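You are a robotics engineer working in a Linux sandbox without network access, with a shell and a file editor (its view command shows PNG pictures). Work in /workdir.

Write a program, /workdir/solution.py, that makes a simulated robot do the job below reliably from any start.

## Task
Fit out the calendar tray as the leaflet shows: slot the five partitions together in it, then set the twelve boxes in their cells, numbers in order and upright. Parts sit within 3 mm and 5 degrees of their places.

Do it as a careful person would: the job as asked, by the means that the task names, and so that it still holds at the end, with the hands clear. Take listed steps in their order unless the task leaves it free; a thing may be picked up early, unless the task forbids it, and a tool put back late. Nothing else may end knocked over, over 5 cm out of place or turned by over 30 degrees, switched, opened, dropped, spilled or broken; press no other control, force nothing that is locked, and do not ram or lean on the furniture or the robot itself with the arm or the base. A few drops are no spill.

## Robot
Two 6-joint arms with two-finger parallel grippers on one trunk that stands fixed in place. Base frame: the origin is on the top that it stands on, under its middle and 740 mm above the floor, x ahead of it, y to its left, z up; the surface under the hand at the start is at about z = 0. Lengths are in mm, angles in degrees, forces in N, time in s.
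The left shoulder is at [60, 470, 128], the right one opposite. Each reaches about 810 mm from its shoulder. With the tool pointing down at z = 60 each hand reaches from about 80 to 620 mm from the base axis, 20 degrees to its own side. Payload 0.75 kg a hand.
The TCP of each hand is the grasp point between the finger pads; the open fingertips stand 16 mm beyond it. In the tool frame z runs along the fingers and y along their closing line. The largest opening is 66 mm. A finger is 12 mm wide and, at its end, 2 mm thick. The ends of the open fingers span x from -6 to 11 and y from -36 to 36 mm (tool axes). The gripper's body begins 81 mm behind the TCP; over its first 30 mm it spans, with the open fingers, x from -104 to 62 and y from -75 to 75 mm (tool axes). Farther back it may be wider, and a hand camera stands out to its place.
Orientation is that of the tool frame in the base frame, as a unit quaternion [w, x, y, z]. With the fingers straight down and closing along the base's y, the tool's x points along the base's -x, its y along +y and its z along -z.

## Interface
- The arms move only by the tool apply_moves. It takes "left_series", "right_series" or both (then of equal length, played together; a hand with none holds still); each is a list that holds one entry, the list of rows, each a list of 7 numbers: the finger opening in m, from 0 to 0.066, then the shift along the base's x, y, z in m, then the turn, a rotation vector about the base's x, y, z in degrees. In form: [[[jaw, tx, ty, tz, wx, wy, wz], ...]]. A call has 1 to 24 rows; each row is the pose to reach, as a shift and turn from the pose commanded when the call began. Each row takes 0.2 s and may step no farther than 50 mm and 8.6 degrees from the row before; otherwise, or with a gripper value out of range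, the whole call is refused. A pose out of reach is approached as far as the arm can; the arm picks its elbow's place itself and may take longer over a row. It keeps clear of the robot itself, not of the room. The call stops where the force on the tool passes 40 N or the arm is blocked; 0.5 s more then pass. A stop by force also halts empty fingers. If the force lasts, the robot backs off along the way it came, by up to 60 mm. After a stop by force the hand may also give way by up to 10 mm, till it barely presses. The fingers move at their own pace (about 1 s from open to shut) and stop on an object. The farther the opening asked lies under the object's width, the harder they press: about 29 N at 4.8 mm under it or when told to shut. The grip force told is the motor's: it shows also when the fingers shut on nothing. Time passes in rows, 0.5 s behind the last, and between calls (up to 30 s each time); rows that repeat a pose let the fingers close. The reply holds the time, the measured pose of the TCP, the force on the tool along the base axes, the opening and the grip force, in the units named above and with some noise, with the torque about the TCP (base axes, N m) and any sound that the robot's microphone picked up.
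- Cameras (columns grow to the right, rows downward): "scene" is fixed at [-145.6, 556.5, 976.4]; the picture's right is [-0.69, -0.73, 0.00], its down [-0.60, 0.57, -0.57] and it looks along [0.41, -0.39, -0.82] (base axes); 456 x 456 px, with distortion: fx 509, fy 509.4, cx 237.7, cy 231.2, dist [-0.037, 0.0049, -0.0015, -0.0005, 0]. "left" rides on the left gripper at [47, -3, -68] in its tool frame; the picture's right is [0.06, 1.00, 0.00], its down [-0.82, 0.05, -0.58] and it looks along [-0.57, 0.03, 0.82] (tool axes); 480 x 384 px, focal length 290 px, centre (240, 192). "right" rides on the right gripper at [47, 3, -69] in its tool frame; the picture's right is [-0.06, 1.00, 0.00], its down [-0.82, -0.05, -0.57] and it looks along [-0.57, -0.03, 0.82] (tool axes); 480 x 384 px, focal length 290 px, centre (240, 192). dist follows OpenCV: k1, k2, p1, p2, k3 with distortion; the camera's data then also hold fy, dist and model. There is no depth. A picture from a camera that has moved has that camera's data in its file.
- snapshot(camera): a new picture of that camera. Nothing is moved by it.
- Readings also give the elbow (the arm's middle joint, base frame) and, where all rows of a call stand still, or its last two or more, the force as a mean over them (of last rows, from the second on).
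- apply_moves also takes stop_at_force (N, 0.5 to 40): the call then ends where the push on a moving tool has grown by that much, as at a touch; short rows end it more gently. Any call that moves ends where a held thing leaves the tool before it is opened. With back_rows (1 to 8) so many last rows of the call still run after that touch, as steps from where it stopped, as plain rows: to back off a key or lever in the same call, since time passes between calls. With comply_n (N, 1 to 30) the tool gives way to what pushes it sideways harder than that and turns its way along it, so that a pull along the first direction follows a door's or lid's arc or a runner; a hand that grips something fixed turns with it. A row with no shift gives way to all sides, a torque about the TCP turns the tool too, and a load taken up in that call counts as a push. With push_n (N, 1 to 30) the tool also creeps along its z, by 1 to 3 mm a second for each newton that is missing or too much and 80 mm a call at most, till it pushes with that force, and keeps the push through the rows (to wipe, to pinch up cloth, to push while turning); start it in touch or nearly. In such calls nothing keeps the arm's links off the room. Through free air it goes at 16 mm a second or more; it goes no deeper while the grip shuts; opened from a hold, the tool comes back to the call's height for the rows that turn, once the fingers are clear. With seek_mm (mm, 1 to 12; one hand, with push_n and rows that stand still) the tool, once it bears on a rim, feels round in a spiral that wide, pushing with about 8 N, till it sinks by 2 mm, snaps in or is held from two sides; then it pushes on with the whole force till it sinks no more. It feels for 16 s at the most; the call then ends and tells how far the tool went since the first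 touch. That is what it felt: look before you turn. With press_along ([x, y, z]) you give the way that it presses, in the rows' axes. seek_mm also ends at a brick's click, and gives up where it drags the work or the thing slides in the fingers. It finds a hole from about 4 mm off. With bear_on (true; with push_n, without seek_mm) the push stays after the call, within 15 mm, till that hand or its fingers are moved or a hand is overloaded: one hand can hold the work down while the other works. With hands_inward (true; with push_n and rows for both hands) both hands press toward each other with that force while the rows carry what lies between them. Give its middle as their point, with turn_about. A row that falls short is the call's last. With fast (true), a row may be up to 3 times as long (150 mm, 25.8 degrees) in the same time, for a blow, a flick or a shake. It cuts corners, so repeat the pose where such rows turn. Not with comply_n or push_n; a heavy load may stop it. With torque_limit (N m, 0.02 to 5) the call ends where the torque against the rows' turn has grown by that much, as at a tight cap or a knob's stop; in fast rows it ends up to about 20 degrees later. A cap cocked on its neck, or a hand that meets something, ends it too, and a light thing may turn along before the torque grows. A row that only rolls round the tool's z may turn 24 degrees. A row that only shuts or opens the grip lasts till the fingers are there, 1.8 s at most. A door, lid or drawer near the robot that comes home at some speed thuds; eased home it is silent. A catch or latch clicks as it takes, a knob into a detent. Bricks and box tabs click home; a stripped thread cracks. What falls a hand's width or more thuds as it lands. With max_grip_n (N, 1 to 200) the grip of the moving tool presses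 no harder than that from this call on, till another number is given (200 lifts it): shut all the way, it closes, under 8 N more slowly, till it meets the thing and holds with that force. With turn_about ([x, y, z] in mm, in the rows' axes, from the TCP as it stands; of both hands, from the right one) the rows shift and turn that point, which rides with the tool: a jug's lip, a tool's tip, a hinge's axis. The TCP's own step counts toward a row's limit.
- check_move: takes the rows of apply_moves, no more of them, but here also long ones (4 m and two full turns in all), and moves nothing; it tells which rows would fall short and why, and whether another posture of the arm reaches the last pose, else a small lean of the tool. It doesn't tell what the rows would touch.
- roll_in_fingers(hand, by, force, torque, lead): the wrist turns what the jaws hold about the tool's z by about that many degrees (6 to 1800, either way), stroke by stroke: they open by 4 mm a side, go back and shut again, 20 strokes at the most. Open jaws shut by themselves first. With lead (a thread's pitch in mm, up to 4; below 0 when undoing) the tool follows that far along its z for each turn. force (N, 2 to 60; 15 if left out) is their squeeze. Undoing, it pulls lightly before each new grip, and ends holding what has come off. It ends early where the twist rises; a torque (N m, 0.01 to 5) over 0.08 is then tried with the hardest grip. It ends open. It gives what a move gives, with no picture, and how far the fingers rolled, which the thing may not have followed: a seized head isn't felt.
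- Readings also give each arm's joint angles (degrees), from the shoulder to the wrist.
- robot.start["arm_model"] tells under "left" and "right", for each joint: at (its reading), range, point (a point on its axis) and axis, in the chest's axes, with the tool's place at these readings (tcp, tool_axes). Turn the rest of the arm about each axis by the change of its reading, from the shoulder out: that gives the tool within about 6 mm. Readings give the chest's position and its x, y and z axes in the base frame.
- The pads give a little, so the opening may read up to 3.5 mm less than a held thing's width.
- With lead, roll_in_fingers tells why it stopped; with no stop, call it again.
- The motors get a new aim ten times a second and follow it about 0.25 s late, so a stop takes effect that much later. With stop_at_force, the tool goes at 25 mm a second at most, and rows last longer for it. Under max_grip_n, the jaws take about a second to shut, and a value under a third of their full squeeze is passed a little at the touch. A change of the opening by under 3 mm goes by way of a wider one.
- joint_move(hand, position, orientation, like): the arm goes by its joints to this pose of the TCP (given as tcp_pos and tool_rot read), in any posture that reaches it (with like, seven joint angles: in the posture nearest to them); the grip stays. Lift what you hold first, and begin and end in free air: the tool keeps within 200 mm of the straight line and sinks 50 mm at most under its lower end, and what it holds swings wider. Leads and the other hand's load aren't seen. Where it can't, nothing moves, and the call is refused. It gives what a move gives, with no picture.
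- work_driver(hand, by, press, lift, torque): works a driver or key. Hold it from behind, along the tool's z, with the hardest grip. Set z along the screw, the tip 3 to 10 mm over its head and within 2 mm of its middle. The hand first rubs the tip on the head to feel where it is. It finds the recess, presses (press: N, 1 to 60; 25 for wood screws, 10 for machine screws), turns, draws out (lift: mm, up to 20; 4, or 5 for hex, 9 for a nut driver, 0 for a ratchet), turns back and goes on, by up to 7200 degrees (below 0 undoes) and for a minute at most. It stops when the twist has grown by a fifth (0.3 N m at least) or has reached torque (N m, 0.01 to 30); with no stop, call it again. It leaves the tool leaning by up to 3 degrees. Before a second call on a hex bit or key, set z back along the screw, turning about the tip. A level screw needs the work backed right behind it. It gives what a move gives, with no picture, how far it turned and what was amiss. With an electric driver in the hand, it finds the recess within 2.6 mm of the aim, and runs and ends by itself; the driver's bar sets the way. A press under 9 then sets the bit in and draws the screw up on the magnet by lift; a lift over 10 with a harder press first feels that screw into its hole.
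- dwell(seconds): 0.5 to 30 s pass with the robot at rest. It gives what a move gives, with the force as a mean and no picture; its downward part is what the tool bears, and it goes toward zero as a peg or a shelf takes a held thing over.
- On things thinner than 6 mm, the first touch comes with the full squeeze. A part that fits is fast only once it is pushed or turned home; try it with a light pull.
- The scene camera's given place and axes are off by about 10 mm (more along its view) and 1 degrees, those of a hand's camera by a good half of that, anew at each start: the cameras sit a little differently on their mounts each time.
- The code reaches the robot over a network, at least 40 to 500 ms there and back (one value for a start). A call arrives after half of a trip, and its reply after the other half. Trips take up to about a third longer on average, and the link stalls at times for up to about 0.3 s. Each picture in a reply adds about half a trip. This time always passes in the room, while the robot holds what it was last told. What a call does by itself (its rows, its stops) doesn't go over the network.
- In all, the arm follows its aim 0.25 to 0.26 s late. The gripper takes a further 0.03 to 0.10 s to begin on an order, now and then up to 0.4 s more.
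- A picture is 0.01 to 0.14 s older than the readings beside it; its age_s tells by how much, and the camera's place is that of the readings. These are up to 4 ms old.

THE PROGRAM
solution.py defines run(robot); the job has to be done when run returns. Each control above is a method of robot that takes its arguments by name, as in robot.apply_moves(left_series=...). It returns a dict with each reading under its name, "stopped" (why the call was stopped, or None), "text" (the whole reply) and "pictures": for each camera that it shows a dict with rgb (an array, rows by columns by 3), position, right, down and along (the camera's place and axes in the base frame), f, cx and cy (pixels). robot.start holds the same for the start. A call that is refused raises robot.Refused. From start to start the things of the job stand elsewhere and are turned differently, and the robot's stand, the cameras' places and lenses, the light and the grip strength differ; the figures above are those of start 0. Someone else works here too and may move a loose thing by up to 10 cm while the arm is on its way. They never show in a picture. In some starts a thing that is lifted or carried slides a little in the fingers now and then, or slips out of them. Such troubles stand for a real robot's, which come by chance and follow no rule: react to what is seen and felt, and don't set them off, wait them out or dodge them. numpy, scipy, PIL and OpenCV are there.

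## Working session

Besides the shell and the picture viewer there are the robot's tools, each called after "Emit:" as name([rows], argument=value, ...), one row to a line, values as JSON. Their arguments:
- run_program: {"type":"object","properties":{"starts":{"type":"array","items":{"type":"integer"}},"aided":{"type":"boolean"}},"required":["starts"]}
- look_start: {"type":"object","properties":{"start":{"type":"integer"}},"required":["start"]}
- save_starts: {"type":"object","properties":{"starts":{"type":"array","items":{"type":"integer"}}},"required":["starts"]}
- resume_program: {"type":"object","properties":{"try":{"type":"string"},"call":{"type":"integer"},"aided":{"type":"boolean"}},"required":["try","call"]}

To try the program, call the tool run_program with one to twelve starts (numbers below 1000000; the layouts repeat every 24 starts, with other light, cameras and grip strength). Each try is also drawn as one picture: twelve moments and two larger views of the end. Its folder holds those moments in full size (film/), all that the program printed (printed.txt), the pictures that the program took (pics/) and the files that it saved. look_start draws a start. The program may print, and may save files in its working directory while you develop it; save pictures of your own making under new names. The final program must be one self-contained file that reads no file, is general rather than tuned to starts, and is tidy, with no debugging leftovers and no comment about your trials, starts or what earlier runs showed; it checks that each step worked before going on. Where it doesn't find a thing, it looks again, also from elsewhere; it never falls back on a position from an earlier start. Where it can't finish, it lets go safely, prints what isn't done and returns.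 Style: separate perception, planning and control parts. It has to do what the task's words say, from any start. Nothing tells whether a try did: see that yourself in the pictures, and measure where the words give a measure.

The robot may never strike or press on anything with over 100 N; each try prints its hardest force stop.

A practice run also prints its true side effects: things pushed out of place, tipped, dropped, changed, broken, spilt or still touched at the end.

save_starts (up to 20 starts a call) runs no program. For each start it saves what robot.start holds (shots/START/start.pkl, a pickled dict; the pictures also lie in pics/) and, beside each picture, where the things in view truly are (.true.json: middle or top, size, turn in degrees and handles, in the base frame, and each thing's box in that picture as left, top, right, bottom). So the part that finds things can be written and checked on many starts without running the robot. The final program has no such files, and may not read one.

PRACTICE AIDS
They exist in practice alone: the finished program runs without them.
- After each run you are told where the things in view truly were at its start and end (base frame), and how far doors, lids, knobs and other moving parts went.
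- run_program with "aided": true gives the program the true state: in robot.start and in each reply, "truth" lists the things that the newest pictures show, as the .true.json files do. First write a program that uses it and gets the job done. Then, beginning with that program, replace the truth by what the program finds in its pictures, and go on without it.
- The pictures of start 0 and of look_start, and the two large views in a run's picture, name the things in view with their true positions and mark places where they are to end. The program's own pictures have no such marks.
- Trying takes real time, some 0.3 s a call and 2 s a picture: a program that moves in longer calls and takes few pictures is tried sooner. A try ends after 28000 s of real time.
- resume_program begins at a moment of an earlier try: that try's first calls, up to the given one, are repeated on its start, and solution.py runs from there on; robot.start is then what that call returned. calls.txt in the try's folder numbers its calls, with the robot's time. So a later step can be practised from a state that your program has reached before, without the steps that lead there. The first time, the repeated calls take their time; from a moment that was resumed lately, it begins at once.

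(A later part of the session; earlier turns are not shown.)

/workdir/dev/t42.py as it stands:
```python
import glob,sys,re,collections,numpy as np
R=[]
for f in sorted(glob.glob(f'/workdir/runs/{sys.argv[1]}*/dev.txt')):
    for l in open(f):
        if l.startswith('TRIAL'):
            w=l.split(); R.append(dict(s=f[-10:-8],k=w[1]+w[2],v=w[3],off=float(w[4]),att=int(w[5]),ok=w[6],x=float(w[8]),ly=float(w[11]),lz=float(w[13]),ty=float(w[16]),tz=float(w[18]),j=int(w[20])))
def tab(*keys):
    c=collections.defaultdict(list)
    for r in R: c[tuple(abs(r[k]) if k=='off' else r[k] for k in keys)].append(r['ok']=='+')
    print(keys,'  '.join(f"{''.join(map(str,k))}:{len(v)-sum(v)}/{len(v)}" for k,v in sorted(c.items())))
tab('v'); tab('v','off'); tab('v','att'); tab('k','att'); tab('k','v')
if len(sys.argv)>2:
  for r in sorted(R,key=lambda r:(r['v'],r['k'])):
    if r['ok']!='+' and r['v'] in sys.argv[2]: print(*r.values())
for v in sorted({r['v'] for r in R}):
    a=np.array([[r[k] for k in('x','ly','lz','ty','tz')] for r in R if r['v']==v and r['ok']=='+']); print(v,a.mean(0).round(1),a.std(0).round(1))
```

Emit:
run_program(starts=[58,61,63,65,68,56], aided=true)

```text
start 58: the program ran to its end; ended at 1038 s after 612 calls; force stops 0; side effects: none; picture: runs/021_start58/film.png
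truly, at the start (base frame, mm): long partition middle [458.0, 244.0, 21.0], turned -102.0 degrees; long partition middle [493.0, 237.0, 21.0], turned -102.0 degrees; short partition middle [427.0, -367.0, 21.0], turned -89.0 degrees; short partition middle [463.0, -366.0, 21.0], turned -89.0 degrees; short partition middle [499.0, -366.0, 21.0], turned -89.0 degrees; number one box middle [136.0, -211.0, 26.0], turned 28.0 degrees; number two box middle [231.0, 152.0, 26.0], turned 61.0 degrees; number three box middle [176.0, -375.0, 26.0], turned 162.0 degrees; number four box middle [202.0, -511.0, 26.0], turned -118.0 degrees; number five box middle [341.0, 152.0, 26.0], turned -155.0 degrees; number six box middle [287.0, -582.0, 26.0], turned -135.0 degrees; number seven box middle [351.0, 344.0, 26.0], turned -17.0 degrees; number eight box middle [163.0, -38.0, 26.0], turned -10.0 degrees; number nine box middle [445.0, -504.0, 26.0], turned 100.0 degrees; number ten box middle [259.0, 309.0, 26.0], turned 91.0 degrees; number eleven box middle [487.0, -586.0, 26.0], turned 68.0 degrees
truly, at the end (base frame, mm): long partition middle [302.0, -80.0, 26.0], turned 90.0 degrees; long partition middle [349.0, -80.0, 26.0], turned 90.0 degrees; short partition middle [325.0, -22.0, 26.0], turned -180.0 degrees; short partition middle [326.0, -81.0, 26.0], turned -180.0 degrees; short partition middle [500.0, -366.0, 21.0], turned -90.0 degrees; number one box middle [136.0, -211.0, 26.0], turned 28.0 degrees; number two box middle [231.0, 152.0, 26.0], turned 61.0 degrees; number three box middle [176.0, -375.0, 26.0], turned 162.0 degrees; number four box middle [202.0, -511.0, 26.0], turned -118.0 degrees; number five box middle [341.0, 152.0, 26.0],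 turned -155.0 degrees; number six box middle [287.0, -582.0, 26.0], turned -135.0 degrees; number seven box middle [351.0, 344.0, 26.0], turned -17.0 degrees; number eight box middle [163.0, -38.0, 26.0], turned -10.0 degrees; number nine box middle [445.0, -504.0, 26.0], turned 100.0 degrees; number ten box middle [259.0, 309.0, 26.0], turned 91.0 degrees; number eleven box middle [487.0, -586.0, 26.0], turned 68.0 degrees
free 13 calls 612 cpu 45 {'D+': 11, 'D-': 1, 'E+': 10, 'E-': 2, 'F+': 6, 'F-': 6, 'P0+': 4, 'P0-': 16, 'P1-': 20}

start 61: the program ran to its end; ended at 1091 s after 559 calls; force stops 0; side effects: none; picture: runs/021_start61/film.png
truly, at the start (base frame, mm): long partition middle [427.0, 233.0, 21.0], turned -85.0 degrees; long partition middle [463.0, 236.0, 21.0], turned -85.0 degrees; short partition middle [437.0, -326.0, 21.0], turned -106.0 degrees; short partition middle [472.0, -337.0, 21.0], turned -106.0 degrees; short partition middle [506.0, -347.0, 21.0], turned -106.0 degrees; number one box middle [305.0, -503.0, 26.0], turned -122.0 degrees; number two box middle [260.0, 346.0, 26.0], turned -174.0 degrees; number three box middle [475.0, -88.0, 26.0], turned -127.0 degrees; number four box middle [178.0, -142.0, 26.0], turned -45.0 degrees; number five box middle [77.0, 106.0, 26.0], turned 66.0 degrees; number six box middle [252.0, -286.0, 26.0], turned -163.0 degrees; number seven box middle [279.0, 208.0, 26.0], turned 161.0 degrees; number eight box middle [465.0, 30.0, 26.0], turned 37.0 degrees; number nine box middle [333.0, -337.0, 26.0], turned 58.0 degrees; number ten box middle [166.0, 342.0, 26.0], turned -156.0 degrees; number eleven box middle [119.0, -279.0, 26.0], turned 16.0 degrees
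truly, at the end (base frame, mm): long partition middle [301.0, -29.0, 26.0], turned 90.0 degrees; long partition middle [348.0, -29.0, 26.0], turned 90.0 degrees; short partition middle [325.0, 30.0, 26.0], turned -180.0 degrees; short partition middle [325.0, -29.0, 26.0], turned -180.0 degrees; short partition middle [505.0, -347.0, 21.0], turned -107.0 degrees; number one box middle [305.0, -503.0, 26.0], turned -122.0 degrees; number two box middle [260.0, 346.0, 26.0], turned -174.0 degrees; number three box middle [475.0, -88.0, 26.0], turned -127.0 degrees; number four box middle [178.0, -142.0, 26.0], turned -45.0 degrees; number five box middle [77.0, 106.0, 26.0], turned 66.0 degrees; number six box middle [252.0, -286.0, 26.0], turned -163.0 degrees; number seven box middle [279.0, 208.0, 26.0], turned 161.0 degrees; number eight box middle [465.0, 30.0, 26.0], turned 37.0 degrees; number nine box middle [333.0, -337.0, 26.0], turned 58.0 degrees; number ten box middle [166.0, 342.0, 26.0], turned -156.0 degrees; number eleven box middle [119.0, -279.0, 26.0], turned 16.0 degrees
free 13 calls 559 cpu 44 {'D+': 8, 'D-': 2, 'E+': 6, 'E-': 3, 'F+': 7, 'F-': 2, 'P0+': 3, 'P0-': 13, 'P1-': 17, 'P2-': 1, 'P3-': 1, 'P4+': 1}

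start 63: the program ran to its end; ended at 1557 s after 876 calls; force stops 0; side effects: none; picture: runs/021_start63/film.png
truly, at the start (base frame, mm): long partition middle [413.0, 360.0, 21.0], turned -101.0 degrees; long partition middle [449.0, 354.0, 21.0], turned -101.0 degrees; short partition middle [407.0, -222.0, 21.0], turned -76.0 degrees; short partition middle [442.0, -213.0, 21.0], turned -76.0 degrees; short partition middle [477.0, -204.0, 21.0], turned -76.0 degrees; number one box middle [93.0, -222.0, 26.0], turned 122.0 degrees; number two box middle [482.0, 128.0, 26.0], turned -84.0 degrees; number three box middle [270.0, -374.0, 26.0], turned 39.0 degrees; number four box middle [473.0, 41.0, 26.0], turned -47.0 degrees; number five box middle [131.0, 295.0, 26.0], turned 69.0 degrees; number six box middle [307.0, -192.0, 26.0], turned 22.0 degrees; number seven box middle [282.0, 363.0, 26.0], turned 48.0 degrees; number eight box middle [161.0, 87.0, 26.0], turned 20.0 degrees; number nine box middle [142.0, -2.0, 26.0], turned -157.0 degrees; number ten box middle [290.0, 460.0, 26.0], turned 124.0 degrees; number eleven box middle [364.0, -361.0, 26.0], turned -179.0 degrees
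truly, at the end (base frame, mm): long partition middle [348.0, 71.0, 26.0], turned 90.0 degrees; long partition middle [301.0, 71.0, 26.0], turned 90.0 degrees; short partition middle [325.0, 130.0, 26.0], turned -180.0 degrees; short partition middle [325.0, 71.0, 26.0], turned -180.0 degrees; short partition middle [479.0, -204.0, 21.0], turned -76.0 degrees; number one box middle [93.0, -222.0, 26.0], turned 122.0 degrees; number two box middle [482.0, 128.0, 26.0], turned -84.0 degrees; number three box middle [270.0, -374.0, 26.0], turned 39.0 degrees; number four box middle [473.0, 41.0, 26.0], turned -47.0 degrees; number five box middle [131.0, 295.0, 26.0], turned 69.0 degrees; number six box middle [307.0, -192.0, 26.0], turned 22.0 degrees; number seven box middle [282.0, 363.0, 26.0], turned 48.0 degrees; number eight box middle [161.0, 87.0, 26.0], turned 20.0 degrees; number nine box middle [142.0, -2.0, 26.0], turned -157.0 degrees; number ten box middle [290.0, 460.0, 26.0], turned 124.0 degrees; number eleven box middle [364.0, -361.0, 26.0], turned -179.0 degrees
free 13 calls 876 cpu 63 {'D+': 18, 'E+': 15, 'E-': 3, 'F+': 16, 'F-': 2, 'P0+': 6, 'P0-': 27, 'P1-': 27}

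start 65: the program ran to its end; ended at 1543 s after 884 calls; force stops 0; side effects: none; picture: runs/021_start65/film.png
truly, at the start (base frame, mm): long partition middle [419.0, 396.0, 21.0], turned -108.0 degrees; long partition middle [453.0, 385.0, 21.0], turned -108.0 degrees; short partition middle [379.0, -192.0, 21.0], turned -89.0 degrees; short partition middle [415.0, -191.0, 21.0], turned -89.0 degrees; short partition middle [451.0, -191.0, 21.0], turned -89.0 degrees; number one box middle [474.0, 14.0, 26.0], turned 9.0 degrees; number two box middle [247.0, 261.0, 26.0], turned 7.0 degrees; number three box middle [166.0, -320.0, 26.0], turned -121.0 degrees; number four box middle [563.0, -192.0, 26.0], turned 77.0 degrees; number five box middle [187.0, 86.0, 26.0], turned 32.0 degrees; number six box middle [338.0, -329.0, 26.0], turned -95.0 degrees; number seven box middle [325.0, 541.0, 26.0], turned 179.0 degrees; number eight box middle [147.0, 201.0, 26.0], turned -37.0 degrees; number nine box middle [149.0, 12.0, 26.0], turned 1.0 degrees; number ten box middle [185.0, 332.0, 26.0], turned -179.0 degrees; number eleven box middle [106.0, -186.0, 26.0], turned 141.0 degrees
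truly, at the end (base frame, mm): long partition middle [350.0, 70.0, 26.0], turned 90.0 degrees; long partition middle [303.0, 70.0, 26.0], turned 90.0 degrees; short partition middle [326.0, 129.0, 26.0], turned 180.0 degrees; short partition middle [326.0, 70.0, 26.0], turned 180.0 degrees; short partition middle [450.0, -191.0, 21.0], turned -89.0 degrees; number one box middle [474.0, 14.0, 26.0], turned 9.0 degrees; number two box middle [247.0, 261.0, 26.0], turned 7.0 degrees; number three box middle [166.0, -320.0, 26.0], turned -121.0 degrees; number four box middle [563.0, -192.0, 26.0], turned 77.0 degrees; number five box middle [187.0, 86.0, 26.0], turned 32.0 degrees; number six box middle [338.0, -329.0, 26.0], turned -95.0 degrees; number seven box middle [325.0, 541.0, 26.0], turned 179.0 degrees; number eight box middle [147.0, 201.0, 26.0], turned -37.0 degrees; number nine box middle [149.0, 12.0, 26.0], turned 1.0 degrees; number ten box middle [185.0, 332.0, 26.0], turned -179.0 degrees; number eleven box middle [106.0, -186.0, 26.0], turned 141.0 degrees
free 13 calls 884 cpu 63 {'D+': 16, 'D-': 2, 'E+': 14, 'E-': 4, 'F+': 12, 'F-': 6, 'P0+': 6, 'P0-': 32, 'P1-': 22}

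start 68: the program ran to its end; ended at 1332 s after 751 calls; force stops 0; side effects: none; picture: runs/021_start68/film.png
truly, at the start (base frame, mm): long partition middle [386.0, 308.0, 21.0], turned -94.0 degrees; long partition middle [422.0, 305.0, 21.0], turned -94.0 degrees; short partition middle [379.0, -250.0, 21.0], turned -90.0 degrees; short partition middle [415.0, -250.0, 21.0], turned -90.0 degrees; short partition middle [451.0, -250.0, 21.0], turned -90.0 degrees; number one box middle [161.0, -322.0, 26.0], turned -45.0 degrees; number two box middle [475.0, 472.0, 26.0], turned -135.0 degrees; number three box middle [426.0, -119.0, 26.0], turned -69.0 degrees; number four box middle [116.0, -72.0, 26.0], turned -69.0 degrees; number five box middle [112.0, 48.0, 26.0], turned 155.0 degrees; number six box middle [68.0, -168.0, 26.0], turned -33.0 degrees; number seven box middle [405.0, 112.0, 26.0], turned 102.0 degrees; number eight box middle [55.0, 131.0, 26.0], turned 131.0 degrees; number nine box middle [252.0, -177.0, 26.0], turned -159.0 degrees; number ten box middle [216.0, 259.0, 26.0], turned -93.0 degrees; number eleven box middle [353.0, -391.0, 26.0], turned 161.0 degrees
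truly, at the end (base frame, mm): long partition middle [298.0, 20.0, 26.0], turned 90.0 degrees; long partition middle [251.0, 20.0, 26.0], turned 90.0 degrees; short partition middle [275.0, 79.0, 26.0], turned -180.0 degrees; short partition middle [275.0, 20.0, 26.0], turned 180.0 degrees; short partition middle [448.0, -250.0, 21.0], turned -90.0 degrees; number one box middle [161.0, -322.0, 26.0], turned -45.0 degrees; number two box middle [475.0, 472.0, 26.0], turned -135.0 degrees; number three box middle [426.0, -119.0, 26.0], turned -69.0 degrees; number four box middle [116.0, -72.0, 26.0], turned -69.0 degrees; number five box middle [112.0, 48.0, 26.0], turned 155.0 degrees; number six box middle [68.0, -168.0, 26.0], turned -33.0 degrees; number seven box middle [405.0, 112.0, 26.0], turned 102.0 degrees; number eight box middle [55.0, 131.0, 26.0], turned 131.0 degrees; number nine box middle [252.0, -177.0, 26.0], turned -159.0 degrees; number ten box middle [216.0, 259.0, 26.0], turned -93.0 degrees; number twelve box middle [253.0, 451.0, 26.0], turned -76.0 degrees
free 13 calls 751 cpu 56 {'D+': 12, 'D-': 3, 'E+': 14, 'E-': 1, 'F+': 11, 'F-': 4, 'P0+': 5, 'P0-': 19, 'P1-': 26}

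start 56: the program ran to its end; ended at 1055 s after 615 calls; force stops 0; side effects: none; picture: runs/021_start56/film.png
truly, at the start (base frame, mm): long partition middle [478.0, 289.0, 21.0], turned -93.0 degrees; long partition middle [514.0, 287.0, 21.0], turned -93.0 degrees; short partition middle [420.0, -283.0, 21.0], turned -94.0 degrees; short partition middle [456.0, -285.0, 21.0], turned -94.0 degrees; short partition middle [492.0, -288.0, 21.0], turned -94.0 degrees; number one box middle [469.0, -67.0, 26.0], turned -19.0 degrees; number two box middle [210.0, 282.0, 26.0], turned -35.0 degrees; number three box middle [281.0, -458.0, 26.0], turned 16.0 degrees; number four box middle [323.0, -292.0, 26.0], turned 51.0 degrees; number five box middle [157.0, -2.0, 26.0], turned -1.0 degrees; number six box middle [406.0, -470.0, 26.0], turned -107.0 degrees; number seven box middle [89.0, 105.0, 26.0], turned -19.0 degrees; number eight box middle [470.0, 52.0, 26.0], turned 86.0 degrees; number nine box middle [186.0, -205.0, 26.0], turned -106.0 degrees; number ten box middle [384.0, 436.0, 26.0], turned -33.0 degrees; number eleven box middle [630.0, -287.0, 26.0], turned -167.0 degrees
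truly, at the end (base frame, mm): long partition middle [301.0, -29.0, 26.0], turned 90.0 degrees; long partition middle [348.0, -29.0, 26.0], turned 90.0 degrees; short partition middle [325.0, 30.0, 26.0], turned -180.0 degrees; short partition middle [324.0, -29.0, 26.0], turned -180.0 degrees; short partition middle [491.0, -288.0, 21.0], turned -95.0 degrees; number one box middle [469.0, -67.0, 26.0], turned -19.0 degrees; number two box middle [210.0, 282.0, 26.0], turned -35.0 degrees; number three box middle [281.0, -458.0, 26.0], turned 16.0 degrees; number four box middle [323.0, -292.0, 26.0], turned 51.0 degrees; number five box middle [157.0, -2.0, 26.0], turned -1.0 degrees; number six box middle [406.0, -470.0, 26.0], turned -107.0 degrees; number seven box middle [89.0, 105.0, 26.0], turned -19.0 degrees; number eight box middle [470.0, 52.0, 26.0], turned 86.0 degrees; number nine box middle [186.0, -205.0, 26.0], turned -106.0 degrees; number ten box middle [384.0, 436.0, 26.0], turned -33.0 degrees; number eleven box middle [630.0, -287.0, 26.0], turned -167.0 degrees
free 13 calls 615 cpu 43 {'D+': 12, 'E+': 11, 'E-': 1, 'F+': 11, 'F-': 1, 'P0+': 4, 'P0-': 11, 'P1-': 25}
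```

```bash
cd /workdir; python dev/t42.py 021 DE; grep -h -B3 'INSERT FAILED' runs/021_start61/dev.txt | grep -v TRIAL | grep -B3 -v 'trial' | grep -E 'follow|FAILED it' | tail -12 | sed -e 's/\[ */[/g; s/  */ /g' | cut -c1-200; grep -c "made out" runs/02[01]*/dev.txt | grep -v ':0'
```

```text
('v',) D:8/85  E:14/84  F:21/84
('v', 'off') D0.0:2/35  D1.2:6/50  E0.0:4/35  E1.2:10/49  F0.0:5/30  F1.2:16/54
('v', 'att') D0:2/30  D1:6/55  E0:2/43  E1:12/41  F0:9/44  F1:12/40
('k', 'att') ll0:7/51  ll1:12/57  sl0:3/24  sl1:5/21  sr0:3/42  sr1:13/58
('k', 'v') llD:6/36  llE:6/36  llF:7/36  slD:1/15  slE:3/15  slF:4/15  srD:1/34  srE:5/33  srF:10/33
58 ll D -1.2 0 - -1.7 -2.6 30.1 -5.3 32.3 57
61 ll D -1.2 1 - 1.2 0.3 30.8 3.4 29.9 56
65 ll D 1.2 1 - -1.1 0.4 12.6 3.6 32.3 81
65 ll D -1.2 0 - 0.2 0.5 20.5 -2.8 31.5 71
68 ll D 0.0 1 - 1.2 1.1 31.6 3.7 30.4 55
68 ll D 0.0 1 - 1.1 1.8 31.5 4.9 30.5 53
68 sl D -1.2 1 - 0.7 -0.4 24.5 -4.6 30.6 95
61 sr D -1.2 1 - 0.6 0.4 28.8 3.2 30.6 49
61 ll E 1.2 1 - -0.2 1.1 23.2 6.7 31.3 57
61 ll E 0.0 1 - 0.7 -0.2 29.8 0.5 17.0 46
61 ll E -1.2 1 - 2.1 -3.7 32.6 0.2 13.5 52
65 ll E 1.2 1 - -0.7 0.7 17.4 5.6 31.6 72
65 ll E 1.2 0 - -0.7 0.6 13.6 3.0 31.7 68
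68 ll E 0.0 1 - 0.4 0.2 20.2 3.7 31.9 65
63 sl E 1.2 0 - -0.3 0.3 14.4 2.6 31.1 96
65 sl E 0.0 1 - 0.3 -1.6 31.3 -4.1 29.8 81
65 sl E -1.2 1 - -0.2 -0.5 24.0 -4.0 31.0 80
56 sr E 0.0 1 - 0.4 0.3 26.9 3.4 31.0 70
58 sr E -1.2 1 - 0.4 0.5 22.0 2.7 31.6 64
58 sr E 1.2 1 - 0.6 1.0 29.2 5.3 31.1 77
63 sr E 1.2 1 - 0.8 2.1 31.2 5.3 30.5 59
63 sr E 1.2 1 - 0.2 0.5 23.4 5.5 30.9 63
D [-0.1  0.1 18.7  0.1 24.9] [0.5 0.3 2.4 0.4 2.5]
E [-0.1  0.  17.7  0.1 25.1] [0.5 0.4 2.3 0.4 2.2]
F [ 0.1  0.  18.6  0.  25.8] [0.4 0.4 2.  0.5 2.3]
 [451] follow 3 [0.8 96.24 0.85 130.41 0.88 41.33 0.87 118.67] slid [0.03 0.01 0.41 0.25 -0.12 -0.02] rel [0.27 -0.38 19.9 0.1 -2.83 -0.02]
 [499] follow 3 [0.71 99.11 0.4 19.44 0.96 43.43 0.85 216.96] slid [0.81 -0.06 0.37 -0.12 -2.4 -0.05] rel [0.43 0.13 22.85 -0.48 0.87 0. ]
 [505] follow 3 [0.54 108.81 0.95 140.52 0.77 58.64 0.92 200.09] slid [-0.47 0.02 -0.68 0.03 0.13 0.13] rel [0.5 1.53 65.33 0.31 -3.87 -0.02]
 [505] follow 7.5 [0.54 107.48 0.95 140.52 0.79 57.82 0.92 200.09] slid [-0.47 0.02 -0.69 0.02 0.13 0.14] rel [0.5 1.53 65.32 0.3 -3.88 -0.02]
 [505] INSERT FAILED it can't be made out in the hand
 [516] follow 3 [0.67 100.61 0.62 31.1 0.96 57. 0.85 221.14] slid [0.88 -0.18 0.49 -0.61 -3.66 -1.03] rel [1.09 3.69 30.86 0.18 -0.73 -1.13]
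 [517] INSERT FAILED it has caught on an edge
 [528] follow 3 [0.82 84.11 0.28 16.64 0.93 48.02 0.84 227.17] slid [0.25 0. 0.48 0.04 -0.05 -0.01] rel [0.63 0.19 22.23 -0.21 -3.24 -0.03]
 [528] follow 7.5 [0.82 84.1 0.28 16.64 0.93 48.02 0.84 227.17] slid [0.25 0. 0.49 0.04 -0.05 -0.01] rel [0.63 0.19 22.23 -0.2 -3.24 -0.03]
 [528] INSERT FAILED it can't be made out in the hand
 [540] follow 3 [0.67 97.23 0.65 24.51 0.96 57.36 0.85 221.48] slid [0.49 -0.17 0.38 -0.6 -1.91 -1.16] rel [0.43 2.64 29.15 0.07 1.23 -1.8 ]
 [541] INSERT FAILED it has caught on an edge
runs/020_start34/dev.txt:2
runs/021_start61/dev.txt:2
```

```bash
cd /workdir && python - <<'E'
import cv2,numpy as np,glob
fs=['runs/021_start61/505follow3.png','runs/021_start61/528follow3.png']+glob.glob('runs/020_start34/*follow3.png')[:2]
print(fs)
ims=[cv2.imread(f)[:,:960] for f in fs]
im=np.vstack([np.hstack(ims[:2]),np.hstack((ims[2:]+ims[:1])[:2])]); cv2.imwrite('/tmp/v.png',cv2.resize(im,None,fx=.75,fy=.75,interpolation=cv2.INTER_AREA))
E
grep -h -B2 'made out' runs/020_start34/dev.txt | sed -e 's/\[ */[/g; s/  */ /g' | cut -c1-200
```

```text
['runs/021_start61/505follow3.png', 'runs/021_start61/528follow3.png', 'runs/020_start34/249follow3.png', 'runs/020_start34/253follow3.png']
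 [245] follow 3 [0.71 93.22 0.97 321.79 0.1 69.01 0.76 185.08] slid [1.68 0.35 4.41 0.12 -1.04 -0.47] rel [-7.05 -6.33 66.69 0.03 -4.03 -0.1 ]
 [245] follow 7.5 [0.75 92.37 0.97 322.79 0.09 76.28 0.78 188.86] slid [2.55 0.25 2.19 0.27 -4.58 -0.17] rel [-6.06 -6.44 64.52 0.19 -7.57 0.21]
 [245] INSERT FAILED it can't be made out in the hand
--
 [249] follow 3 [0.75 92.88 0.97 262.8 0.13 71.63 0.79 194.99] slid [3.48 0.28 4.71 0.1 -3.63 -0.54] rel [-5.88 -5.03 66.57 -0.07 -5.99 -0.68]
 [249] follow 7.5 [0.8 91.32 0.96 262.8 0.12 75.87 0.8 197.03] slid [2.29 0.26 4.2 0.1 -5.62 -0.35] rel [-7.04 -5.05 66.01 -0.07 -7.97 -0.48]
 [249] INSERT FAILED it can't be made out in the hand
```

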